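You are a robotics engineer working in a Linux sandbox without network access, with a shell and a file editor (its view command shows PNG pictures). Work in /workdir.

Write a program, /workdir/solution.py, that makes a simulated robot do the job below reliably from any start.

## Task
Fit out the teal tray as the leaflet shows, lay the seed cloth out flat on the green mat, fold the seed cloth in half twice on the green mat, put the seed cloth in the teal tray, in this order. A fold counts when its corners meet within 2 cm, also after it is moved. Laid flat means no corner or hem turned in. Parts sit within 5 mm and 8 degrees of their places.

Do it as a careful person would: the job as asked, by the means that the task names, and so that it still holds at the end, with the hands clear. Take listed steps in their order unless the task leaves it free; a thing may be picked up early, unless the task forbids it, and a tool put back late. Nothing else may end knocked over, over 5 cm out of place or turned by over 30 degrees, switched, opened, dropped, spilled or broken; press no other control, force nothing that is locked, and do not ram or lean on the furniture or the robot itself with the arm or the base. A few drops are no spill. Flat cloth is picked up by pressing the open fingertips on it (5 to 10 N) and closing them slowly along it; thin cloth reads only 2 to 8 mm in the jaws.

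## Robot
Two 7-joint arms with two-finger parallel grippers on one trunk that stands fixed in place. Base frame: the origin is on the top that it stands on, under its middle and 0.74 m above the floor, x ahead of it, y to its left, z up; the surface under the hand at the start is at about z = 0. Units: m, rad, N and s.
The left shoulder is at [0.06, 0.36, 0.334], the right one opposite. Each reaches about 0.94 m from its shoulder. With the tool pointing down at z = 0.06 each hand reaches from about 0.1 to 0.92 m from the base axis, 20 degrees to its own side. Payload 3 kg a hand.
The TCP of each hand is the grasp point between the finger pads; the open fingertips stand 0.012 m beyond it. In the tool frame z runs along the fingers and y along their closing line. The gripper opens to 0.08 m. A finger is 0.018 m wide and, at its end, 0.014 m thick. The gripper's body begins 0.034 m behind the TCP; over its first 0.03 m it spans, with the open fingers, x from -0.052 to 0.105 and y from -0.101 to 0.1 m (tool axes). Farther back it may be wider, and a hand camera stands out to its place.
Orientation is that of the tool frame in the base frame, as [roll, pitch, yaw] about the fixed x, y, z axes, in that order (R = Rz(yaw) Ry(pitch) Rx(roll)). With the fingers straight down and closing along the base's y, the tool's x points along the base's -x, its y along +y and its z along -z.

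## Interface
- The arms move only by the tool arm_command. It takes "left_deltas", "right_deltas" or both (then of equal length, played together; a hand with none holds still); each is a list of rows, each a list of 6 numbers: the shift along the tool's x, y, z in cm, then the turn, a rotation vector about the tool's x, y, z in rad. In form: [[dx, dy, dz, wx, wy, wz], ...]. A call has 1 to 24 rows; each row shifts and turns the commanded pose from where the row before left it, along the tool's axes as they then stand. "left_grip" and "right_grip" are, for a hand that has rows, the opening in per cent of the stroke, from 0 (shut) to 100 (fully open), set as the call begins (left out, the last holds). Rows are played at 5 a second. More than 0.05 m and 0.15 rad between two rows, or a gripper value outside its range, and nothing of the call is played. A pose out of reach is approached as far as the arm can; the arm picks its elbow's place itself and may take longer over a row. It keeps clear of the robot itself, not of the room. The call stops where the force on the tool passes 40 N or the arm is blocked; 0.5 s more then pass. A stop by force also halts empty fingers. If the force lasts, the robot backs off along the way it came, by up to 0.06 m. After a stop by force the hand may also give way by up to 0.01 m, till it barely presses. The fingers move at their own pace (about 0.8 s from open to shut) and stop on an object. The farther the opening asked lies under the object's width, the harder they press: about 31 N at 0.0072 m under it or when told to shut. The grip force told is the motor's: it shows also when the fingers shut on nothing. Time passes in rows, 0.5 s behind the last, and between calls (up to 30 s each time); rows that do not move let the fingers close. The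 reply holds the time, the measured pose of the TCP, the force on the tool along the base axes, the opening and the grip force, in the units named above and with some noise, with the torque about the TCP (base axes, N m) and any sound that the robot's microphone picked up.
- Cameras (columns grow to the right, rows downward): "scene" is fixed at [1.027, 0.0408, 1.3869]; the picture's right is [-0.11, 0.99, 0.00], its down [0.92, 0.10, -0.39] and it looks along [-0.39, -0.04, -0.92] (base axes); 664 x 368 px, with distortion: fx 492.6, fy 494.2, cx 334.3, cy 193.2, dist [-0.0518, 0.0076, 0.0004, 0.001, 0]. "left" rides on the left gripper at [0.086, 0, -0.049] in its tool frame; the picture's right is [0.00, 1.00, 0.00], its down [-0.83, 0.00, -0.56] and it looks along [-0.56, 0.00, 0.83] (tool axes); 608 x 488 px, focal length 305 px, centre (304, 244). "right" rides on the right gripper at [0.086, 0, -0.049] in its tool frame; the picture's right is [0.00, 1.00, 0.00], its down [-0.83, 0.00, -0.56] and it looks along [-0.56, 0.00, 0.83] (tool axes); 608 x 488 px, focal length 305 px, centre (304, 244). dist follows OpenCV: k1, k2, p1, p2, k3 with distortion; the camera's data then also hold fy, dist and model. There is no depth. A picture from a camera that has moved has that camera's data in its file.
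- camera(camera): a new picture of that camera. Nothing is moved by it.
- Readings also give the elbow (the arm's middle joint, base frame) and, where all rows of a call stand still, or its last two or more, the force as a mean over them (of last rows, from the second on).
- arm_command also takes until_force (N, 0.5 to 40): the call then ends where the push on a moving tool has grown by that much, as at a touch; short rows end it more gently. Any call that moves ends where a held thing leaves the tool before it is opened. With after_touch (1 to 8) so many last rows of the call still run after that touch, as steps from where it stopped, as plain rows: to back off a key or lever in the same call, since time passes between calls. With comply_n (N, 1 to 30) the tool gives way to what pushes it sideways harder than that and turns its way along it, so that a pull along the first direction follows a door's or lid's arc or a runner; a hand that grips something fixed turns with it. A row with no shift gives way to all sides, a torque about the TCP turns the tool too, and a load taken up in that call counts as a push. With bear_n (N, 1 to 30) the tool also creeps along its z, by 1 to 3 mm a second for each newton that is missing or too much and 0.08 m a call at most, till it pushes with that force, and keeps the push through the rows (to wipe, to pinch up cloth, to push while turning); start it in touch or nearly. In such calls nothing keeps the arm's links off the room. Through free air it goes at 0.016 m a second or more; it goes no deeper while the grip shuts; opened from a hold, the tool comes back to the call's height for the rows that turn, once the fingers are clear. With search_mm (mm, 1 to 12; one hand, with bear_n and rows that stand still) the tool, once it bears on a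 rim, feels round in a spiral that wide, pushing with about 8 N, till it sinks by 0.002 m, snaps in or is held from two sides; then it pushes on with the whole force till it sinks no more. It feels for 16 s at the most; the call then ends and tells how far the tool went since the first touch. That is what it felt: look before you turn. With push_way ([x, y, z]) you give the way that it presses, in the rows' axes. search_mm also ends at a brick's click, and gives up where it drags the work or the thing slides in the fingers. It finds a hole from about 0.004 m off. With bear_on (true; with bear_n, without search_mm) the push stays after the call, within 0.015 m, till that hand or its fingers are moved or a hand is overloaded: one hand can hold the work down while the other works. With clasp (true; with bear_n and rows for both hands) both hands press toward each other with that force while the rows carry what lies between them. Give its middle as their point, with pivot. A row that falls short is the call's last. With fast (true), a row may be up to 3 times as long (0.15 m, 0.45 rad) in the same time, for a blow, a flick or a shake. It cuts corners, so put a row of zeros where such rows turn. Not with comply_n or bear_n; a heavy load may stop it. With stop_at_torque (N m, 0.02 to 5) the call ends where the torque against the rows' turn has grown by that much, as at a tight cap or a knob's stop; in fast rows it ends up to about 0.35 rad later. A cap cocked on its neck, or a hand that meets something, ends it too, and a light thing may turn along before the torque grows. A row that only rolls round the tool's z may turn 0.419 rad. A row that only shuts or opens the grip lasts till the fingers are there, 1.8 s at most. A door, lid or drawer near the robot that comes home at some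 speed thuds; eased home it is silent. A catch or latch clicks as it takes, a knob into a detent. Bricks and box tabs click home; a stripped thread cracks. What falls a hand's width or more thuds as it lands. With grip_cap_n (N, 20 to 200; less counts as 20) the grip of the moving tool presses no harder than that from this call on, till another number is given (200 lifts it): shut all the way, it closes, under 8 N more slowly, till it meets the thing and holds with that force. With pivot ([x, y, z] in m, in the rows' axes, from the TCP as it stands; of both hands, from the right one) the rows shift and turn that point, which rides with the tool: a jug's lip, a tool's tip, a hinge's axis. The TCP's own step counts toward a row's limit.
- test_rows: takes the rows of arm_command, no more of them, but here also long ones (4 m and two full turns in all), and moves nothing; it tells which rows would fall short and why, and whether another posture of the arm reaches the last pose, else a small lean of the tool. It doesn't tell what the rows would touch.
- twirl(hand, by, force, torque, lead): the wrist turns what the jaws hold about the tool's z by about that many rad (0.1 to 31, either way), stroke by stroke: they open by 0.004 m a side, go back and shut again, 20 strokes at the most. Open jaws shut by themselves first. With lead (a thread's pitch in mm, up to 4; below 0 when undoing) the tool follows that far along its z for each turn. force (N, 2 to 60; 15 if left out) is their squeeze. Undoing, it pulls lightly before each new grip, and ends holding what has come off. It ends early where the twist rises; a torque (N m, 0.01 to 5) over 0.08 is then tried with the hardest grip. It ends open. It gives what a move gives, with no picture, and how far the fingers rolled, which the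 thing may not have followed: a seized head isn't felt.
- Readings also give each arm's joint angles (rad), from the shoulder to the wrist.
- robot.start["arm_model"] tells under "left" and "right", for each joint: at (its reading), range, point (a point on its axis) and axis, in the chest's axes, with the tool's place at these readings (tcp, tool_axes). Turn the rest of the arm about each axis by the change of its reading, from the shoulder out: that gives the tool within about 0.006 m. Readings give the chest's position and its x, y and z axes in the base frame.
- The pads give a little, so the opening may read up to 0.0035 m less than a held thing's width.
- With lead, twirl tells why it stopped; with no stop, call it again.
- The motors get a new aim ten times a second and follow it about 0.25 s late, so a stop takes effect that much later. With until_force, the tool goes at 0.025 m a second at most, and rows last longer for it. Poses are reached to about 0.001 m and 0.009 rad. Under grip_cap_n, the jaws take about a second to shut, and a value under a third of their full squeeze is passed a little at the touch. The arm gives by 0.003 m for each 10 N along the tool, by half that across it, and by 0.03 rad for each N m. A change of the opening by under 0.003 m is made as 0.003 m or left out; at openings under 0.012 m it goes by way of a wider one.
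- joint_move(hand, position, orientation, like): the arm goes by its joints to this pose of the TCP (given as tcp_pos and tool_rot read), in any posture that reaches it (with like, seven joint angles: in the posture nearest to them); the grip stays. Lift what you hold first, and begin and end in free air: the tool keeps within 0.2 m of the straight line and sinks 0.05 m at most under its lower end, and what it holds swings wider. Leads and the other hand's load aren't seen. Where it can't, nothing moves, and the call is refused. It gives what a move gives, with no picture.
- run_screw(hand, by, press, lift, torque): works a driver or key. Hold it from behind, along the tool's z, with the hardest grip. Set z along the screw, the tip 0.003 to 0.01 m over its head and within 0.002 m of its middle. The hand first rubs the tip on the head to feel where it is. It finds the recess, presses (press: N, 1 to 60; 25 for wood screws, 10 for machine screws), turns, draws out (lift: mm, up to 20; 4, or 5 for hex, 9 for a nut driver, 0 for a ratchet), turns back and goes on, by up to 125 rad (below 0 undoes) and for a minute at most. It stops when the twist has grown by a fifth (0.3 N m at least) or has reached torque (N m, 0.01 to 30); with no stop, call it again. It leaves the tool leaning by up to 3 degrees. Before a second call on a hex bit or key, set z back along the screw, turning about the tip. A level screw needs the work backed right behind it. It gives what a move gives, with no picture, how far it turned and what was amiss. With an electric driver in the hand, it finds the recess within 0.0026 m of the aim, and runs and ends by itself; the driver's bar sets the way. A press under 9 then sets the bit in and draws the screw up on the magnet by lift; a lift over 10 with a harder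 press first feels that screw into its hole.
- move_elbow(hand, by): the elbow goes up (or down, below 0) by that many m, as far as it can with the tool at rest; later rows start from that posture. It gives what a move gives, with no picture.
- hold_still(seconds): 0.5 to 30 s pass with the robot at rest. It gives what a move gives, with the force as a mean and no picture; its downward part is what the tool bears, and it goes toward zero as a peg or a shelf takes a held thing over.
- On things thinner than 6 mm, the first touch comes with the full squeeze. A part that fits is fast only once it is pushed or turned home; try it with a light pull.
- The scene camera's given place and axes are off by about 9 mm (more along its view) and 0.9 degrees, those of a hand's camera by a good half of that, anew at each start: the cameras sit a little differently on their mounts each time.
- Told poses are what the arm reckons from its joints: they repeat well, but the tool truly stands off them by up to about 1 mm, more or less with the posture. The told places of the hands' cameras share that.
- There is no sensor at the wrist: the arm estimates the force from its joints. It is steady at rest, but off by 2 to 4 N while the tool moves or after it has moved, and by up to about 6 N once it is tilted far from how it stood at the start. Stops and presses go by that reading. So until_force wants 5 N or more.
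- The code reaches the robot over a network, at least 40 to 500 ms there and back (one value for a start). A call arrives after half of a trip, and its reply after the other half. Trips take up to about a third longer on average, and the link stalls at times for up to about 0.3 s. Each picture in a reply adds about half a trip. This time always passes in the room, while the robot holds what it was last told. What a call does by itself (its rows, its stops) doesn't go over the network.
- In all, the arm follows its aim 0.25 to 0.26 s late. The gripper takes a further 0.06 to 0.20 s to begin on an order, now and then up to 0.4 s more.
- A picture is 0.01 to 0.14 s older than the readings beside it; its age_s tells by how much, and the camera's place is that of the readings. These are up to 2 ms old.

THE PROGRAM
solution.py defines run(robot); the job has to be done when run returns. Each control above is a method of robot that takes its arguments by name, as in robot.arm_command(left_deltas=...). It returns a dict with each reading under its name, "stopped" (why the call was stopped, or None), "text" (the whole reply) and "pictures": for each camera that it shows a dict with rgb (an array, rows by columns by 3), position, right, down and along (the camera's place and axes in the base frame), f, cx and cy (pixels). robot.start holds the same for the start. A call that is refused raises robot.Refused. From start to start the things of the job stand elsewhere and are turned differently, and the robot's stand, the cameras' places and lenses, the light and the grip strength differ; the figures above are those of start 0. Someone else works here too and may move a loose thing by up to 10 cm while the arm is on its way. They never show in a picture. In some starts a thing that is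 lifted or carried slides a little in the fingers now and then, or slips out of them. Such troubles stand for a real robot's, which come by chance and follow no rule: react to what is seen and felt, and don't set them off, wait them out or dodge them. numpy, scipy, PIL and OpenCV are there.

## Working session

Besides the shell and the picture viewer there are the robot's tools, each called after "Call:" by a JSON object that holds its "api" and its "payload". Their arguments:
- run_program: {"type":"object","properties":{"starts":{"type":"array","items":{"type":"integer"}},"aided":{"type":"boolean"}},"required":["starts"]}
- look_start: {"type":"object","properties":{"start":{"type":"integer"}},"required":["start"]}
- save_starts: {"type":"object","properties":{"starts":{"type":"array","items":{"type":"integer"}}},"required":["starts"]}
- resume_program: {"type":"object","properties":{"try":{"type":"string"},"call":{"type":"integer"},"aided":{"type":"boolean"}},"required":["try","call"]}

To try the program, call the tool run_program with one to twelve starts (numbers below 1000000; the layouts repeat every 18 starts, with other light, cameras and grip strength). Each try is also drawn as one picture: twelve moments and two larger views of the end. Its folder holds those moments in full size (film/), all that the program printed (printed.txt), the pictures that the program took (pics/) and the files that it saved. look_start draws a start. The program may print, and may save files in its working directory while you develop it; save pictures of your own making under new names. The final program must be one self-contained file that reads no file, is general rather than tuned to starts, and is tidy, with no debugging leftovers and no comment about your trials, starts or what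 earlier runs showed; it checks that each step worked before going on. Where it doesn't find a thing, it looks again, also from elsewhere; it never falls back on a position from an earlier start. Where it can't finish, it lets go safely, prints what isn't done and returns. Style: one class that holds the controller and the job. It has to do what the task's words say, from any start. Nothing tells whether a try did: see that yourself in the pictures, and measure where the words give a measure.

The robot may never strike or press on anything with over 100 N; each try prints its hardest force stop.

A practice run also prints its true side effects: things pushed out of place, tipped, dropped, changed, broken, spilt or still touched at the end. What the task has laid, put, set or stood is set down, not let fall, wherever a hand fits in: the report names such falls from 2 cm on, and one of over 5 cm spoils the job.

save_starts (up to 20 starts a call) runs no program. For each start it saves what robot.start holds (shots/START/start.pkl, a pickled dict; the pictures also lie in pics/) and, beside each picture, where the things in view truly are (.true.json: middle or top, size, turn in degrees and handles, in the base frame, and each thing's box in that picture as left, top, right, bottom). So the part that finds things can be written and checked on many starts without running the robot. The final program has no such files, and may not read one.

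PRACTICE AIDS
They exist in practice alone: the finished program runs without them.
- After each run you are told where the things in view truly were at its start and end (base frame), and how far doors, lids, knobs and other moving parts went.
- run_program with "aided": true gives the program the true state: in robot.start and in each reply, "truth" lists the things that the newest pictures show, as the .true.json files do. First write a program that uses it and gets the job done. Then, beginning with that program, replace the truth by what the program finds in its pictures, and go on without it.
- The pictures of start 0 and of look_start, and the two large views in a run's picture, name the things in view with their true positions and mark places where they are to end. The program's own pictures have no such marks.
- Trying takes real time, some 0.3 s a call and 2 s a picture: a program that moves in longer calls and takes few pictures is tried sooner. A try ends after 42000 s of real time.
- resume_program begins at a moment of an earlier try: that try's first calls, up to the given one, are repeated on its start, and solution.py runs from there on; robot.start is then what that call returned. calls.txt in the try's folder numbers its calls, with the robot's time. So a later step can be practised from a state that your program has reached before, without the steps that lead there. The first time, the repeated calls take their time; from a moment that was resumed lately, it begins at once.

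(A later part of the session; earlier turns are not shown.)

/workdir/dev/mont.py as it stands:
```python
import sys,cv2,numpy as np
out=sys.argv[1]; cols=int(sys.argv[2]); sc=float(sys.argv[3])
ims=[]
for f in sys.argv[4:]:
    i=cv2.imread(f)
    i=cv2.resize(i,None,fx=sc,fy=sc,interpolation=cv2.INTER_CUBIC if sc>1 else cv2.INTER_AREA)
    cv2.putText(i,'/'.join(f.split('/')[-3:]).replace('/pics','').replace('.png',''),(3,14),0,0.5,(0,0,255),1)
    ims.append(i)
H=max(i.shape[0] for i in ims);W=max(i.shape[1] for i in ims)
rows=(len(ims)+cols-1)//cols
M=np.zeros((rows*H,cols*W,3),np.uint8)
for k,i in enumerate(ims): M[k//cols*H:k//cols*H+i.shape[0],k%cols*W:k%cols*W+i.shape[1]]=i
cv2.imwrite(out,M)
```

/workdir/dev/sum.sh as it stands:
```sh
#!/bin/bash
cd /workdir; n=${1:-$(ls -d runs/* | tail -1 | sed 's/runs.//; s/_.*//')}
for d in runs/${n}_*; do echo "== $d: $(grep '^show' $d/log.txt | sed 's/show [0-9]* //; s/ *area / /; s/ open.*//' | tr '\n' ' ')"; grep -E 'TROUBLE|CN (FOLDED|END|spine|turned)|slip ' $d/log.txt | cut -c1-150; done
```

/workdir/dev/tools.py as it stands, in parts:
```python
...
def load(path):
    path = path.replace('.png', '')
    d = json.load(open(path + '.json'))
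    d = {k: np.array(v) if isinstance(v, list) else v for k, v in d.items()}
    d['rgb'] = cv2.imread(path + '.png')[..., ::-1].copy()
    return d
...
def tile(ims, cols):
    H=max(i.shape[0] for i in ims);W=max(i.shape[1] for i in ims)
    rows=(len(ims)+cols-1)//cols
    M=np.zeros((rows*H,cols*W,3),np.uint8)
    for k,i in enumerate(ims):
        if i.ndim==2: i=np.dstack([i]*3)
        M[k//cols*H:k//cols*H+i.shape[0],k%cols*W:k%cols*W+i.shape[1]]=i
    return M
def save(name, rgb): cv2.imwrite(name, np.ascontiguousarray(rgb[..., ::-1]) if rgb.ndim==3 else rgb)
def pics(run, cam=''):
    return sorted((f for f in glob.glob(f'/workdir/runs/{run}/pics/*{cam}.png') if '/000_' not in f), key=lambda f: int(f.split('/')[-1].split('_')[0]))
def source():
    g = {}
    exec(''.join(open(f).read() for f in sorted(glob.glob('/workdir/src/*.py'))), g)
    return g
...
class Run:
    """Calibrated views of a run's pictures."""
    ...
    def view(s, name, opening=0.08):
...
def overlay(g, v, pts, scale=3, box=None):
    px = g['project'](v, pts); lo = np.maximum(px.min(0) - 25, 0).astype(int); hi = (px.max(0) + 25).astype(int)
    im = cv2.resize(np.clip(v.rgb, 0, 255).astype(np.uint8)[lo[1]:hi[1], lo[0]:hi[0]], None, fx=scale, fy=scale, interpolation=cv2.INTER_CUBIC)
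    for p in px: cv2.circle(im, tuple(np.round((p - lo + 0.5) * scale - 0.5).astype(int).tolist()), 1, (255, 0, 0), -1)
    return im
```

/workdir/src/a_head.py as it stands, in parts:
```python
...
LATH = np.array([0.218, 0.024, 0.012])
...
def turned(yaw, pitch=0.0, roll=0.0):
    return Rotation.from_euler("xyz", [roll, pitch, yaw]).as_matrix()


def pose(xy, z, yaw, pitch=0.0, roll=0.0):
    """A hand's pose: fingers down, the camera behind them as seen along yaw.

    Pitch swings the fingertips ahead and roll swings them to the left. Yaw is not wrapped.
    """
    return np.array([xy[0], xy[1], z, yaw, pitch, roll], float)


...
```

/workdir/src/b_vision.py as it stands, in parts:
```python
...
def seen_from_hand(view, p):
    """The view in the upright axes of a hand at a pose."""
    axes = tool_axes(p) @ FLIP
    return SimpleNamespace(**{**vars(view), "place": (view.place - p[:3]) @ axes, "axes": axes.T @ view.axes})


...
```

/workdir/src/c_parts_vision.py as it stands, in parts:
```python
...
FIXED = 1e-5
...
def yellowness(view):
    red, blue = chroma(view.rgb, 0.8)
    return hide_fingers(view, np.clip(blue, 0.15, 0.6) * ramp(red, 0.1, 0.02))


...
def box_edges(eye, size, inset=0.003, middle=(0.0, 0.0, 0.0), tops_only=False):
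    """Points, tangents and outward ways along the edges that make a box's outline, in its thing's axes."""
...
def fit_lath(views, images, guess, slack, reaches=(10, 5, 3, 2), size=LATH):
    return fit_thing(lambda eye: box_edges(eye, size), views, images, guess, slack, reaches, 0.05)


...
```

```bash
cd /workdir; cut -c1-220 runs/043_start10/log.txt; ls runs/043_start10; python3 dev/mont.py v/a.png 3 0.8 runs/043_start10/snap_0[4-6].png runs/043_start10/show_*.png
```

```text
   shape [312. 308. 313. 304.] blunt 107 dent 5 bulge 6
   corners [[383, 211, 3], [401, -100, 1], [714, -78, 8], [696, 229, 1]] 0.99 0.01
show 1  area 0.99 open 0.99
 141.8 pressed   l [396 189  14] F[ 0 -1  2] w43.8 g0 | r [412 -79  14] F[ 0 -2  4] w44.0 g0 |  rt10
 143.4 pinch     l [418 190  14] F[-2 -2  7] w2.2 g28 | r [434 -77  14] F[-2 -3  8] w2.4 g27 |  rt15
 144.5 lifted    l [417 190  23] F[-1 -2  0] w2.2 g28 | r [434 -78  22] F[ 0  0 -1] w2.4 g27 |  rt18
 147.3 up        l [390 190 398] F[-1 -2 -1] w2.2 g28 | r [390 -81 396] F[ 2 -2 -2] w2.4 g27 |  rt28
 148.5 stretched l [390 194 397] F[-1 -2  0] w2.2 g28 | r [391 -84 396] F[2 3 0] w2.4 g27 | stopped in row 2 (right hand): the force on the tool changed by as much as was asked; the commanded pose now l rt32
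 157.1 laid      l [645 193  19] F[-2 -4  2] w2.2 g28 | r [644 -82  18] F[ 1 -2  0] w2.4 g27 |  rt60
 164.7 pressed   l [611 194  18] F[-1  0  2] w0.0 g21 | r [610 -82  14] F[ 1 -2  1] w0.0 g22 |  rt72
 167.4 swept     l [651 193  14] F[-3  0  5] w80.1 g0 | r [650 -81  14] F[-1 -2  7] w80.1 g0 |  rt80
   unwind left [-0.19 -0.24  0.57  2.24  0.09  1.11 -1.24] [ 0.4  -0.19  0.01  2.21 -0.05  1.13 -1.14] [ 0.  0.  0.  0. -1.  2.]
   shape [310. 300. 309. 313.] blunt 103 dent 3 bulge 7
   corners [[678, 212, 6], [670, -101, 11], [389, -95, 1], [366, 218, 5]] 0.98 0.016
show 2 fold area 0.99 open 0.98
 181.0 pressed   l [665 191  14] F[-1 -1  3] w44.0 g0 | r [662 -82  14] F[ 0 -4  6] w44.0 g0 |  rt93
 183.1 pinch     l [643 191  13] F[-1 -1  7] w2.4 g28 | r [640 -82  14] F[ 2 -1  9] w2.0 g28 |  rt99
 184.4 lifted    l [642 192  22] F[-1 -2  0] w2.4 g28 | r [638 -82  22] F[ 2 -2 -1] w1.8 g29 |  rt103
   CN pinched [[644,213,9],[638,-99,24],[389,-95,1],[366,218,5]] pairs 250 278 all 418 0.024
   far [421.  70.] -0.054 0.312 near [748.  55.] 0.0
   CN over [[514,213,72],[513,-99,87],[412,-84,1],[432,230,5]] pairs 107 133 all 349 0.087
 194.7 laid      l [462 204  15] F[-1 -1  6] w2.4 g28 | r [447 -69  15] F[ 3 -1  5] w1.8 g28 |  rt134
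   CN laid [[464,226,3],[446,-85,17],[418,-87,1],[432,229,7]] pairs 32 32 all 316 0.021
   snap 1 laid [[464, 226, 3], [446, -85, 17], [418, -87, 1], [432, 229, 7]] 0.51 0.021
   CN open [[445,226,12],[441,-86,3],[430,-87,1],[444,229,6]] pairs 7 11 all 316 0.017
   snap 2 open [[445, 226, 12], [441, -86, 3], [430, -87, 1], [444, 229, 6]] 0.51 0.017
 209.2 pressed   l [496 203  15] F[-1 -2  2] w0.0 g19 | r [480 -70  15] F[-1 -2  4] w0.0 g22 |  rt170
 212.0 swept     l [456 205  15] F[ 2 -2  5] w80.1 g0 | r [442 -68  16] F[ 4 -1  4] w80.1 g0 |  rt180
   CN swept [[442,225,9],[441,-85,3],[431,-85,1],[443,227,6]] pairs 4 10 all 312 0.014
   snap 3 swept [[442, 225, 9], [441, -85, 3], [431, -85, 1], [443, 227, 6]] 0.52 0.014
   shape [308. 158. 316. 155.] blunt 105 dent 2 bulge 4
   corners [[442, 225, 9], [441, -85, 3], [431, -85, 1], [443, 227, 6]] 0.52 0.014
show 3 fold area 0.51 open 0.52
 225.7 pressed   l [508 212  13] F[-2 -1  4] w44.0 g0 | r [ 462 -324  299] F[0 1 1] w80.1 g0 |  rt197
 227.2 pinch     l [510 191  14] F[-2  3  7] w5.1 g28 | r [ 462 -324  299] F[0 1 0] w80.1 g0 |  rt202
 228.3 lifted    l [508 190  23] F[-1 -1  0] w5.1 g28 | r [ 462 -324  298] F[0 1 0] w80.1 g0 |  rt206
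   CN pinched [[461,215,42],[441,-83,3],[431,-84,1],[467,220,28]] pairs 10 16 all 307 0.042
   far [515. -91.] 1.485 0.168 near [518. 225.] 1.585
   CN over [[464,13,103],[441,-83,3],[431,-84,1],[488,29,89]] pairs 10 32 all 154 0.103
 236.1 laid      l [507 -56  17] F[-1 -1  5] w5.3 g28 | r [ 462 -324  299] F[0 1 0] w80.1 g0 |  rt232
   CN laid [[462,-76,45],[442,-84,3],[432,-83,1],[500,-24,40]] pairs 10 47 all 98 0.045
   snap 4 laid [[462, -76, 45], [442, -84, 3], [432, -83, 1], [500, -24, 40]] 0.25 0.045
   CN open [[447,-86,8],[442,-76,3],[432,-76,1],[446,-77,7]] pairs 6 9 all 19 0.04
   snap 5 open [[447, -86, 8], [442, -76, 3], [432, -76, 1], [446, -77, 7]] 0.26 0.039
 244.6 pressed   l [510 -22  16] F[-1 -1  3] w0.0 g21 | r [ 462 -324  298] F[0 0 1] w80.1 g0 |  rt247
 247.4 swept     l [507 -63  16] F[-1  2  5] w79.6 g1 | r [ 462 -324  298] F[0 0 1] w80.1 g0 |  rt255
   CN swept [[444,-103,6],[441,-93,3],[431,-93,1],[442,-94,5]] pairs 2 9 all 17 0.029
   snap 6 swept [[444, -103, 6], [441, -93, 3], [431, -93, 1], [442, -94, 5]] 0.27 0.029
   shape [161. 143. 162. 147.] blunt 118 dent 1 bulge 10
   corners [[444, -103, 6], [441, -93, 3], [431, -93, 1], [442, -94, 5]] 0.27 0.029
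show 4  area 0.26 open 0.27
calls.txt
film
film.png
log.txt
pics
printed.txt
show_01.pkl
show_01.png
show_02.pkl
show_02.png
show_03.pkl
show_03.png
show_04.pkl
show_04.png
snap_01.png
snap_02.png
snap_03.png
snap_04.png
snap_05.png
snap_06.png
solution.py
```

View /workdir/v/a.png

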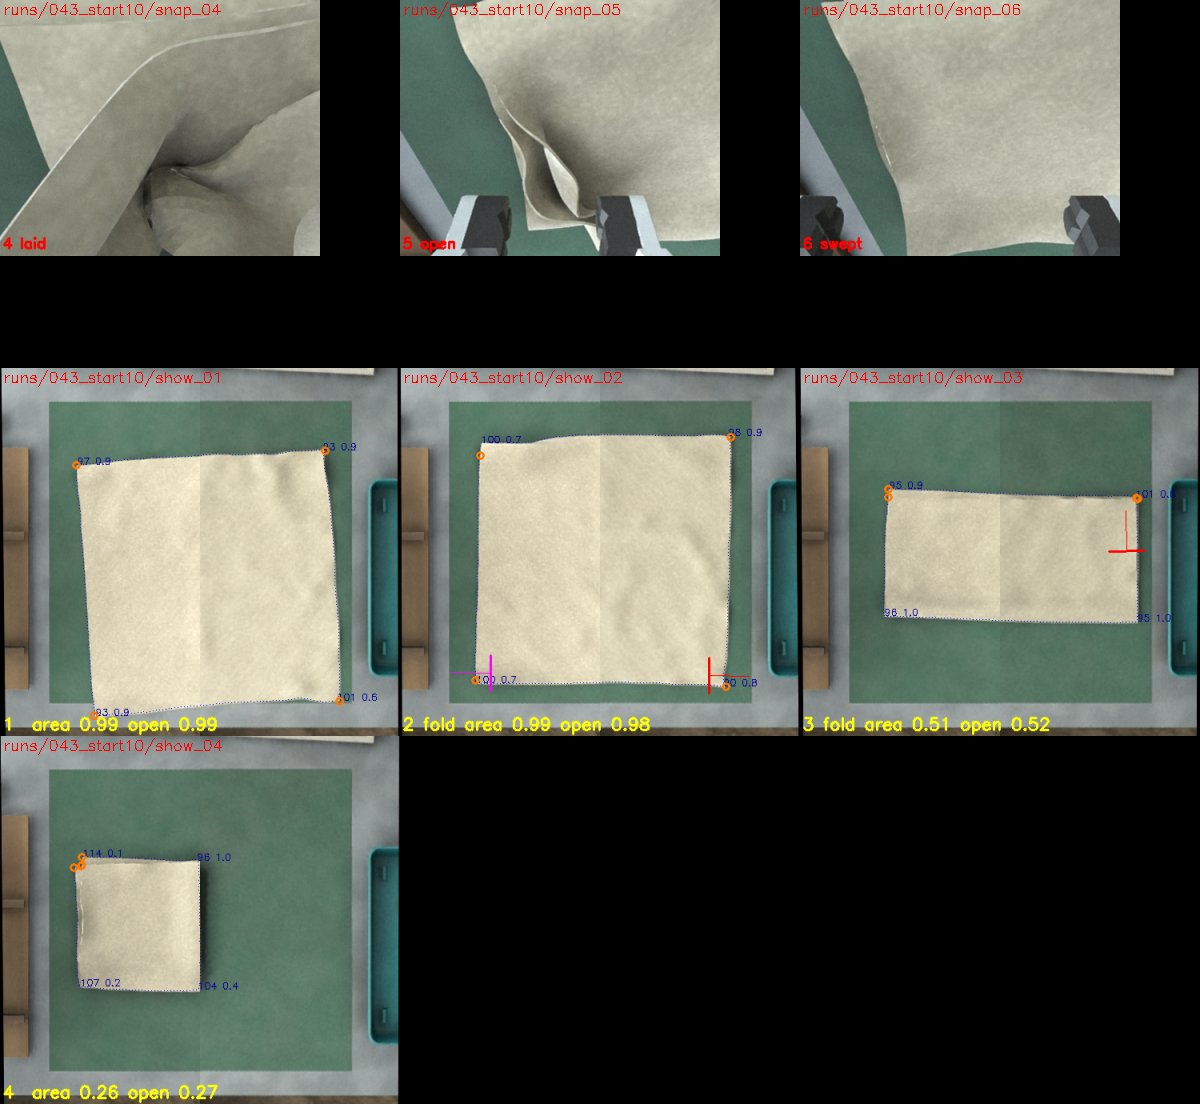

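```bash
cd /workdir; dev/sum.sh 041 | cut -c1-200; cat dev/mont.py; nproc; free -g
```

```text
== runs/041_start0:  0.12  0.38  0.37  0.88  0.88  0.91  0.97  0.89  0.97  0.97  0.65  0.96 
TROUBLE a lath could not be taken
TROUBLE the cloth would not lie flat
== runs/041_start1:  0.12  0.35  0.41  0.73  0.97 FLAT 0.98 fold 0.98 fold 0.49 stack 0.33 end 
TROUBLE a lath could not be taken
TROUBLE what was held slipped from the fingers
   CN FOLDED pairs [[6, 3, -9], [74, -35, -5]] max 82 0.018
   CN FOLDED [436, 6, 3] [[-3, -88, 5], [-20, 96, -2], [19, 61, -2], [5, -68, -2]] max 185 0.038
   CN spine [430, 8, 3] [[-11, -90, 4], [-13, 103, -2], [23, 58, -2], [1, -70, -2]] max 193 0.038
   CN turned [489, 32, 3] [[-67, -54, 0], [68, 77, 2], [44, 33, -2], [-45, -56, -2]] max 189 0.077
   CN END [563, 237, 10] [[36, -87, 6], [-47, 75, -6], [-14, 69, -8], [25, -56, 8]] max 182 0.054
== runs/041_start11:  0.14  0.30  0.96  0.86  0.92  0.64  0.63  0.57  0.45  0.84  1.00 FLAT 0.99 fold 0.99 fold 0.50 stack 0.29 end 
   CN FOLDED pairs [[26, 1, -15], [-59, -31, -16]] max 69 0.019
   CN FOLDED [434, 10, 5] [[-18, 37, -4], [-5, -19, 11], [21, -33, -2], [2, 15, -4]] max 80 0.033
   CN spine [428, 12, 5] [[-16, 38, -4], [-4, -19, 8], [18, -36, -1], [1, 16, -4]] max 81 0.046
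   CN turned [515, 41, 3] [[4, 43, -2], [-9, -17, -1], [1, -41, 3], [5, 15, -2]] max 84 0.093
   CN END [586, 286, 19] [[-8, 37, -1], [7, -14, 5], [9, -40, -1], [-8, 16, -2]] max 79 0.051
== runs/041_start12:  0.13  0.46  0.66  0.98 FLAT 1.00 fold 1.00 fold 0.49 stack 0.32 end 
   CN FOLDED pairs [[-1, -5, -1], [-4, 11, -4]] max 12 0.015
   CN FOLDED [427, -110, 3] [[58, 50, 4], [16, -62, -1], [0, -72, -2], [-75, 84, -2]] max 174 0.045
   CN spine [420, -108, 1] [[64, 47, 0], [13, -67, 0], [-6, -75, 0], [-70, 94, 0]] max 181 0.044
   CN turned [451, -90, 2] [[60, -21, -1], [-41, -52, 3], [-59, -47, -1], [40, 118, -1]] max 192 0.073
   CN END [548, 127, 8] [[-11, 54, -8], [29, -67, 8], [29, -82, 3], [-47, 95, -4]] max 193 0.061
== runs/041_start13:  0.13  0.30  0.30  0.95 FLAT 1.01 fold 1.01 fold 0.50 stack 0.25 end 
   CN FOLDED pairs [[33, 8, -2], [35, 3, -1]] max 35 0.013
   CN FOLDED [426, -36, 3] [[-15, 31, -2], [-11, 15, 4], [21, -28, 0], [5, -17, -2]] max 69 0.038
   CN spine [411, -32, 1] [[-13, 24, 0], [-12, 18, 0], [17, -26, 0], [8, -14, 1]] max 58 0.049
   CN turned [565, 2, 1] [[-4, 28, 1], [-5, 22, 0], [9, -29, 0], [0, -21, 0]] max 58 0.088
   CN END [602, 231, 16] [[-12, 12, -4], [-12, 20, 2], [15, -21, 1], [11, -12, 2]] max 49 0.044
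== runs/041_start14:  0.14  0.34  0.43  0.34  0.85 FLAT 1.00 fold 1.00 fold 0.49 stack 0.31 end 
TROUBLE what was held slipped from the fingers
   CN FOLDED pairs [[1, 0, -4], [0, 0, 0]] max 41 0.017
   CN FOLDED pairs [[25, 39, -2], [-13, -61, -3]] max 62 0.054
   CN spine pairs [[26, 41, -2], [0, 0, 0]] max 63 0.051
   CN turned pairs [[40, 22, -1], [-9, -46, -4]] max 47 0.085
   CN END pairs [[0, 0, 0], [-50, 76, -16]] max 92 0.06
== runs/041_start3:  0.12  0.32  0.33  0.32  0.38  0.43  0.98  0.95  0.90  0.96  0.88  0.92 
 433.0 slip      l [390 173 396] F[ 1 -2 -1] w10.4 g25 | r [ 391 -159  397] F[0 1 1] w3.1 g27 |  rt544
TROUBLE the cloth would not lie flat
== runs/041_start4:  0.12  0.35  0.60  0.98  0.98  0.93  0.95  0.94  0.91  0.97  0.97  0.96 
TROUBLE the lath is no longer where it was seen
TROUBLE the cloth would not lie flat
== runs/041_start7:  0.12  0.36  0.38  0.80  0.94  0.78  0.98  0.95  0.99  1.00  0.80  0.86 
TROUBLE a lath could not be taken
TROUBLE the laths are not all in their slots
 964.0 slip      l [390  72 396] F[-2  0  0] w2.3 g34 | r [ 390 -262  397] F[1 2 0] w2.3 g34 |  rt1102
TROUBLE the cloth would not lie flat
== runs/041_start9:  0.15  0.31  0.82  1.00  0.96  0.91  0.94  1.00  0.97  0.95  0.86  0.95 
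TROUBLE a lath could not be taken
TROUBLE the cloth would not lie flat
import sys,cv2,numpy as np
out=sys.argv[1]; cols=int(sys.argv[2]); sc=float(sys.argv[3])
ims=[]
for f in sys.argv[4:]:
    i=cv2.imread(f)
    i=cv2.resize(i,None,fx=sc,fy=sc,interpolation=cv2.INTER_CUBIC if sc>1 else cv2.INTER_AREA)
    cv2.putText(i,'/'.join(f.split('/')[-3:]).replace('/pics','').replace('.png',''),(3,14),0,0.5,(0,0,255),1)
    ims.append(i)
H=max(i.shape[0] for i in ims);W=max(i.shape[1] for i in ims)
rows=(len(ims)+cols-1)//cols
M=np.zeros((rows*H,cols*W,3),np.uint8)
for k,i in enumerate(ims): M[k//cols*H:k//cols*H+i.shape[0],k%cols*W:k%cols*W+i.shape[1]]=i
cv2.imwrite(out,M)
2
               total        used        free      shared  buff/cache   available
Mem:               3           0           3           0           0           3
Swap:              0           0           0
```

```bash
cd /workdir; cat dev/tools.py dev/t_hand.py; grep -h 'in hand' runs/041_*/log.txt | grep -v '\[.*,' | awk '{print}' | cut -c1-100 | head -70; grep -n -E 'in hand|short|round' runs/041_start7/log.txt | head -40
```

```text
import json, cv2, numpy as np, glob, pickle
def load(path):
    path = path.replace('.png', '')
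    d = json.load(open(path + '.json'))
    d = {k: np.array(v) if isinstance(v, list) else v for k, v in d.items()}
    d['rgb'] = cv2.imread(path + '.png')[..., ::-1].copy()
    return d
def truth(i):
    out = []; seen = set()
    for c in ['scene', 'right', 'left']:
        for t in json.load(open(f'/workdir/shots/{i%18}/pics/000_{c}.true.json'))['things']:
            t.pop('box', None); k = json.dumps(t)
            if k not in seen: seen.add(k); out.append(t)
    return out
def mat_y(i):
    return {0:.005,1:.005,2:.055,3:.005,4:.055,5:-.095,6:.005,7:-.095,8:.005,9:.005,10:.055,11:.055,12:-.095,13:.005,14:.005,15:.005,16:.005,17:.055}[i%18]
def tile(ims, cols):
    H=max(i.shape[0] for i in ims);W=max(i.shape[1] for i in ims)
    rows=(len(ims)+cols-1)//cols
    M=np.zeros((rows*H,cols*W,3),np.uint8)
    for k,i in enumerate(ims):
        if i.ndim==2: i=np.dstack([i]*3)
        M[k//cols*H:k//cols*H+i.shape[0],k%cols*W:k%cols*W+i.shape[1]]=i
    return M
def save(name, rgb): cv2.imwrite(name, np.ascontiguousarray(rgb[..., ::-1]) if rgb.ndim==3 else rgb)
def pics(run, cam=''):
    return sorted((f for f in glob.glob(f'/workdir/runs/{run}/pics/*{cam}.png') if '/000_' not in f), key=lambda f: int(f.split('/')[-1].split('_')[0]))
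def source():
    g = {}
    exec(''.join(open(f).read() for f in sorted(glob.glob('/workdir/src/*.py'))), g)
    return g
def views(n, run='029'):
    d = pickle.load(open(f'/workdir/runs/{run}_start{n}/views.pkl', 'rb'))
    for v in d['views']: v.rgb = v.rgb.astype(np.float32)
    return d
class Run:
    """Calibrated views of a run's pictures."""
    def __init__(s, run, g):
        s.g, s.run = g, run
        V = [g['make_view'](load(f), 'left' if 'left' in f else 'right', 0.08) for f in pics(run)[:6]]
        s.gains, s.mounts, s.mat, _ = g['calibrate'](V, g['locate_mat'](V[:2]))
    def view(s, name, opening=0.08):
        f = name if '/' in name else f'/workdir/runs/{s.run}/pics/{name}.png'
        g = s.g; hand = 'left' if 'left' in f else 'right'
        v = g['make_view'](load(f), hand, opening)
        M = np.array([[0, 1, 0], [-0.829, 0, -0.559], [-0.559, 0, 0.829]]).T
        A = v.axes @ M.T; tcp = v.place - A @ g['CAMERA_MOUNT']
        pitch, roll, yaw = g['Rotation'].from_matrix(A @ g['FLIP']).as_euler('yxz')
        v.rgb = np.where(v.rgb.min(-1, keepdims=True) > 250, v.rgb, v.rgb * s.gains[hand])
        v = g['remounted'](v, s.mounts[hand]); v.tcp = g['pose'](tcp, tcp[2], yaw, -pitch, roll)
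        return v
def overlay(g, v, pts, scale=3, box=None):
    px = g['project'](v, pts); lo = np.maximum(px.min(0) - 25, 0).astype(int); hi = (px.max(0) + 25).astype(int)
    im = cv2.resize(np.clip(v.rgb, 0, 255).astype(np.uint8)[lo[1]:hi[1], lo[0]:hi[0]], None, fx=scale, fy=scale, interpolation=cv2.INTER_CUBIC)
    for p in px: cv2.circle(im, tuple(np.round((p - lo + 0.5) * scale - 0.5).astype(int).tolist()), 1, (255, 0, 0), -1)
    return im
import sys,time; sys.path.insert(0,'/workdir/dev')
from tools import *
g=source(); globals().update({k:v for k,v in g.items() if not k.startswith('__')})
for run in ('032_start0','032_start3','032_start5','031_start4','031_start0'):
    R=Run(run,g); n=0
    for f in pics(run,'left')[6:40]:
        d=load(f)
        if abs(d['position'][2]-(0.27 if '032' in run else 0.26))>0.003 or abs(d['along'][2]+0.94)>0.02: continue
        v=R.view(f,0.023); n+=1
        if n>5: break
        if '031' in run:
            print(run,np.round(locate_tray([v],table_grid((0.16,-0.6),(0.78,0.6),0.004))*1000,1)); continue
        h=seen_from_hand(v,v.tcp); im=yellowness(h)
        out=[]
        for size,zs in ((LATH,0.01),(LATH-[0.0005,0.001,0.001],0.01),(LATH-[0.0005,0.001,0.001],0.002),(LATH-[0.001,0.0013,0.001],0.002)):
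            p,s=fit_lath([h],[im],pose((0.04,0),-0.009,0),[0.01,0.002,zs,0.01,0.05,FIXED],(24,10,5,3),size)
            out.append((np.round(p[[0,2,4]]*1000,1).tolist(),round(s,2)))
        print(run,out)
   in hand [39.6 -0.3 -8.8 -2.3  8.1  0. ] 0.79 -9.0
   in hand [ 40.1  -0.6 -15.3  -8.    3.3   0. ] 0.8 -15.0
   in hand [ 39.5  -0.6 -11.6 -12.6   4.6   0. ] 0.79 -11.5
   in hand [38.9 -0.3 -9.7 -4.2  1.1  0. ] 0.82 -9.1
   in hand [40.   0.5 -9.8  9.9 -1.  -0. ] 0.68 -9.0
   in hand [ 38.1   0.1 -14.   -0.6  79.2  -0. ] 0.79 -10.7
   in hand [ 38.9  -0.2 -10.2   2.1  33.5  -0. ] 0.71 -9.0
   in hand [38.7 -0.1 -9.5  3.6 26.1 -0. ] 0.68 -9.0
   in hand [38.5  0.5 -9.3  4.8 21.6 -0. ] 0.71 -9.0
   in hand [40.3  0.9 -9.6  3.6  5.9 -0. ] 0.75 -9.0
   in hand [ 38.7  -0.2 -12.5   1.4  73.3  -0. ] 0.79 -9.0
   in hand [ 3.640e+01  1.000e-01 -1.570e+01 -1.500e+00  1.021e+02 -0.000e+00] 0.8 -11.1
   in hand [ 35.3  -0.3 -20.    0.6 200.8  -0. ] 0.79 -11.1
   in hand [37.4  0.8 -8.5 -2.  44.5  0. ] 0.88 -9.0
   in hand [37.9  0.4 -8.8 -7.  12.4  0. ] 0.93 -9.2
   in hand [ 42.6   0.5 -10.8   3.   17.7  -0. ] 1.0 -11.1
   in hand [38.5  0.3 -8.1 -6.7 22.1  0. ] 0.96 -9.0
   in hand [43.8 -0.4 -9.2 -2.8  2.4  0. ] 0.79 -9.1
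   in hand [42.   0.1 -8.  -0.3  8.3  0. ] 0.71 -9.0
   in hand [ 43.6  -0.4 -10.7  -1.4   1.5   0. ] 0.75 -10.5
   in hand [ 38.7  -0.9  -9.1 -14.4  36.1   0. ] 0.82 -9.0
   in hand [41.   0.4 -8.8 -5.2 12.1 -0. ] 1.0 -9.0
   in hand [39.7  0.3 -9.  -7.2 10.5  0. ] 1.0 -9.0
   in hand [36.8  0.1 -8.7 -9.3 15.   0. ] 1.0 -9.0
   in hand [39.4  0.2 -8.8 -3.1 11.9  0. ] 1.0 -9.0
   in hand [ 40.7   0.6 -10.   -2.5   2.3   0. ] 0.79 -9.4
   in hand [41.1  0.2 -8.7 -2.7  8.9  0. ] 0.79 -9.0
   in hand [ 39.    0.5 -11.   -6.5  66.4   0. ] 0.79 -9.0
   in hand [39.2  0.3 -9.5 -5.5 11.6  0. ] 0.79 -9.5
   in hand [38.8  0.  -8.4 -0.7 19.   0. ] 0.79 -9.0
   in hand [39.3  0.1 -8.9 -2.8 13.7  0. ] 0.79 -9.0
   in hand [39.2  0.  -9.5  0.3 50.1 -0. ] 1.0 -9.0
   in hand [37.8  0.1 -9.4 -3.1 30.1  0. ] 0.79 -9.0
   in hand [40.6  0.5 -8.6 -8.4  2.   0. ] 0.71 -9.0
   in hand [39.2  1.  -8.9  0.4 12.8 -0. ] 0.73 -9.2
   in hand [39.1  1.1 -8.1 -0.2  8.3  0. ] 0.73 -9.0
   in hand [40.8  1.5 -9.   2.4 -9.5 -0. ] 0.68 -9.0
   in hand [40.6  1.2 -8.5 -3.1 13.3  0. ] 0.71 -9.0
   in hand [39.3  1.1 -7.7  1.7 -2.1  0. ] 0.73 -9.0
   in hand [39.9  2.2 -9.4 12.4  8.  -0. ] 0.67 -9.0
   in hand [42.7  0.4 -8.9  2.  28.7  0. ] 0.69 -9.0
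   in hand [39.7  2.7 -9.7 20.3 13.9 -0. ] 0.63 -9.1
   in hand [ 39.1   3.1 -16.8  33.2  64.8   0. ] 0.79 -9.3
   in hand [ 39.6   2.8 -10.5  20.1  13.7  -0. ] 0.64 -9.8
   in hand [ 38.7   3.8 -13.3  34.2  53.7   0. ] 0.71 -9.0
   in hand [ 39.1   3.6 -12.8  28.7  48.9   0. ] 0.71 -9.0
   in hand [ 38.8   3.2 -12.7  26.6  44.5   0. ] 0.71 -9.0
   in hand [ 38.3   3.4 -14.5  27.4  72.    0. ] 0.75 -9.0
   in hand [ 38.8   3.4 -13.5  26.3  58.    0. ] 0.75 -9.0
   in hand [ 39.7   0.5 -10.    1.2  28.1   0. ] 0.7 -9.3
   in hand [41.4  0.7 -9.  -2.6 14.4  0. ] 1.0 -9.7
   in hand [38.1  0.3 -8.1 -9.1 17.4  0. ] 1.0 -9.0
   in hand [ 38.8   0.3  -8.8 -14.8  11.8   0. ] 1.0 -9.0
   in hand [ 39.8   0.4  -8.9 -13.5  15.7   0. ] 1.0 -9.5
2:  20.8 round board [ 0.518 -0.408  0.004 -0.022] rt29
19:   in hand [39.9  2.2 -9.4 12.4  8.  -0. ] 0.67 -9.0
22:   short -0.3
23:  98.5 round board [ 0.519 -0.409  0.004 -0.02 ] rt106
40:   in hand [42.7  0.4 -8.9  2.  28.7  0. ] 0.69 -9.0
43:   short -0.5
45: 181.4 round board [ 0.518 -0.409  0.004 -0.02 ] rt189
62:   in hand [39.7  2.7 -9.7 20.3 13.9 -0. ] 0.63 -9.1
65:   short 1.7
66: 261.2 round board [ 0.518 -0.406  0.004 -0.034] rt265
84: 331.4 round board [ 0.518 -0.406  0.004 -0.035] rt328
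95:   in hand [ 39.1   3.1 -16.8  33.2  64.8   0. ] 0.79 -9.3
98:   short -0.3
99: 378.2 round board [ 0.518 -0.406  0.004 -0.034] rt386
116:   in hand [ 39.6   2.8 -10.5  20.1  13.7  -0. ] 0.64 -9.8
119:   short 2.2
121: 456.9 round board [ 0.517 -0.406  0.004 -0.033] rt469
138:   in hand [ 38.7   3.8 -13.3  34.2  53.7   0. ] 0.71 -9.0
141:   short 0.6
142: 534.6 round board [ 0.517 -0.406  0.004 -0.035] rt553
159:   in hand [ 39.1   3.6 -12.8  28.7  48.9   0. ] 0.71 -9.0
162:   short 1.4
164: 614.5 round board [ 0.518 -0.406  0.004 -0.033] rt639
181:   in hand [ 38.8   3.2 -12.7  26.6  44.5   0. ] 0.71 -9.0
184:   short 1.1
185: 693.8 round board [ 0.517 -0.406  0.004 -0.034] rt722
202:   in hand [ 38.3   3.4 -14.5  27.4  72.    0. ] 0.75 -9.0
205:   short 0.4
207: 772.4 round board [ 0.517 -0.406  0.004 -0.034] rt805
224:   in hand [ 38.8   3.4 -13.5  26.3  58.    0. ] 0.75 -9.0
227:   short 0.5
228: 849.6 round board [ 0.518 -0.406  0.004 -0.033] rt889
245:   in hand [ 39.7   0.5 -10.    1.2  28.1   0. ] 0.7 -9.3
248:   short 0.1
```

```bash
cd /workdir; cat > dev/t_hand.py <<'E'
import sys,time; sys.path.insert(0,'/workdir/dev')
from tools import *
g=source(); globals().update({k:v for k,v in g.items() if not k.startswith('__')})
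ims=[]
for run in ('041_start7','041_start1'):
    R=Run(run,g); n=0; prev=None
    for f in pics(run,'left')[6:150]:
        d=load(f)
        if abs(d['position'][2]-0.27)>0.003 or abs(d['along'][2]+0.94)>0.02 or d['position'][1]>R.mat[1]+0.2: continue
        v=R.view(f,0.023); n+=1
        h=seen_from_hand(v,v.tcp); im=yellowness(h)
        out=[]
        for sy,syaw in ((0.002,0.01),(0.0002,0.002),(FIXED,FIXED)):
            p,s=fit_lath([h],[im],pose((0.04,0),-0.009,0),[0.01,sy,0.002,syaw,0.05,FIXED],(24,10,5,3),LATH - [0.001, 0.0013, 0.001])
            out.append((np.round(p[:5]*1000,1).tolist(),round(s,2)))
        print(run,f[-14:],out)
        if run=='041_start7' and n in (2,4,6):
            e=box_edges((h.place-p[:3])@turned(*p[3:]),LATH)[0]@turned(*p[3:]).T+p[:3]
            ims.append(overlay(g,h,e,1.5))
save('v/a.png',tile(ims,3))
E
python3 dev/t_hand.py
```

```text
041_start7 s/061_left.png [([40.3, 0.9, -9.5, 1.0, 11.0], np.float64(0.58)), ([40.2, 0.9, -9.1, -0.2, 12.1], np.float64(0.62)), ([40.2, 0.9, -9.1, -0.0, 12.1], np.float64(0.62))]
041_start7 s/117_left.png [([42.7, 0.6, -8.9, 2.0, 37.2], np.float64(0.69)), ([42.7, 0.3, -8.5, -0.6, 33.1], np.float64(0.73)), ([42.7, 0.0, -8.7, -0.0, 23.9], np.float64(0.38))]
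041_start7 s/175_left.png [([39.7, 2.9, -9.5, 20.9, 17.1], np.float64(0.63)), ([39.7, 0.8, -8.9, -0.3, 4.4], np.float64(0.64)), ([39.7, 0.8, -8.9, -0.0, 4.5], np.float64(0.64))]
041_start7 s/253_left.png [([39.2, 3.7, -16.7, 32.9, 71.0], np.float64(0.79)), ([39.6, 0.5, -9.4, -0.2, -35.8], np.float64(0.71)), ([39.1, 0.0, -9.2, -0.0, -1.6], np.float64(0.57))]
041_start7 s/303_left.png [([40.0, 3.4, -10.5, 23.8, 16.5], np.float64(0.64)), ([40.0, 1.1, -9.6, -0.2, 0.1], np.float64(0.64)), ([40.0, 1.1, -9.6, -0.0, 0.1], np.float64(0.64))]
041_start7 s/353_left.png [([38.6, 3.9, -13.1, 34.6, 59.9], np.float64(0.71)), ([38.9, 0.5, -9.7, -0.2, 2.3], np.float64(0.57)), ([38.9, 0.5, -9.8, -0.0, 2.5], np.float64(0.57))]
041_start7 s/401_left.png [([39.2, 3.8, -12.8, 30.5, 54.6], np.float64(0.71)), ([39.4, 0.8, -9.7, -0.1, 3.8], np.float64(0.64)), ([39.4, 0.8, -9.7, -0.0, 3.9], np.float64(0.64))]
041_start7 s/452_left.png [([39.0, 3.7, -12.8, 27.3, 54.6], np.float64(0.71)), ([39.2, 1.1, -10.0, -0.1, 4.4], np.float64(0.64)), ([39.2, 1.1, -10.0, -0.0, 4.5], np.float64(0.64))]
041_start7 s/500_left.png [([38.3, 3.5, -14.5, 27.2, 76.8], np.float64(0.75)), ([38.6, 1.0, -10.4, -0.0, 18.2], np.float64(0.57)), ([38.6, 1.0, -10.4, -0.0, 18.4], np.float64(0.57))]
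041_start7 s/549_left.png [([38.9, 3.6, -13.6, 27.9, 62.6], np.float64(0.75)), ([38.9, 1.2, -9.0, 0.0, 10.6], np.float64(0.61)), ([38.9, 1.2, -9.0, 0.0, 10.6], np.float64(0.61))]
041_start7 s/596_left.png [([39.7, 1.1, -9.6, 1.1, 31.1], np.float64(0.7)), ([39.7, 1.0, -9.5, -0.1, 29.7], np.float64(0.7)), ([39.7, 1.0, -9.5, -0.0, 29.8], np.float64(0.7))]
041_start1 s/113_left.png [([39.9, 0.4, -9.6, 9.6, 4.6], np.float64(0.71)), ([39.9, -0.0, -10.2, 5.4, 10.6], np.float64(0.68)), ([39.4, -0.0, -13.1, 0.0, 53.5], np.float64(0.54))]
041_start1 s/169_left.png [([38.3, -0.0, -14.1, -1.1, 85.7], np.float64(0.79)), ([38.3, 0.0, -14.1, -0.5, 84.8], np.float64(0.79)), ([38.3, 0.0, -13.5, -0.0, 76.3], np.float64(0.71))]
041_start1 s/225_left.png [([38.8, 0.3, -10.1, 2.1, 39.6], np.float64(0.71)), ([38.8, 0.1, -10.3, -0.1, 42.6], np.float64(0.71)), ([38.8, 0.0, -10.4, -0.0, 40.9], np.float64(0.68))]
041_start1 s/236_left.png [([38.8, 0.3, -9.6, 3.2, 31.7], np.float64(0.71)), ([38.8, 0.0, -9.9, 0.2, 35.5], np.float64(0.71)), ([38.8, -0.0, -10.0, 0.0, 36.0], np.float64(0.71))]
041_start1 s/248_left.png [([38.8, 0.3, -9.2, 4.3, 25.4], np.float64(0.71)), ([38.8, -0.0, -9.6, 0.6, 29.8], np.float64(0.71)), ([38.8, -0.0, -9.7, 0.0, 32.3], np.float64(0.75))]
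041_start1 s/288_left.png [([39.8, 0.3, -9.4, 3.5, 10.9], np.float64(0.75)), ([39.8, -0.0, -9.7, 0.5, 14.4], np.float64(0.75)), ([39.7, -0.0, -9.8, 0.0, 16.5], np.float64(0.75))]
041_start1 s/339_left.png [([38.9, 0.1, -12.4, 1.2, 79.8], np.float64(0.79)), ([38.9, -0.0, -12.6, 0.2, 81.3], np.float64(0.79)), ([38.8, -0.0, -12.6, 0.0, 82.5], np.float64(0.79))]
041_start1 s/391_left.png [([36.4, -0.0, -15.8, -1.1, 108.1], np.float64(0.8)), ([36.4, 0.0, -15.7, -0.4, 107.0], np.float64(0.77)), ([36.4, 0.0, -15.4, -0.0, 102.2], np.float64(0.73))]
041_start1 s/402_left.png [([35.4, -0.1, -20.0, 0.0, 206.7], np.float64(0.79)), ([35.4, -0.0, -20.0, 0.3, 206.6], np.float64(0.79)), ([35.3, -0.0, -20.0, 0.0, 203.9], np.float64(0.86))]
```

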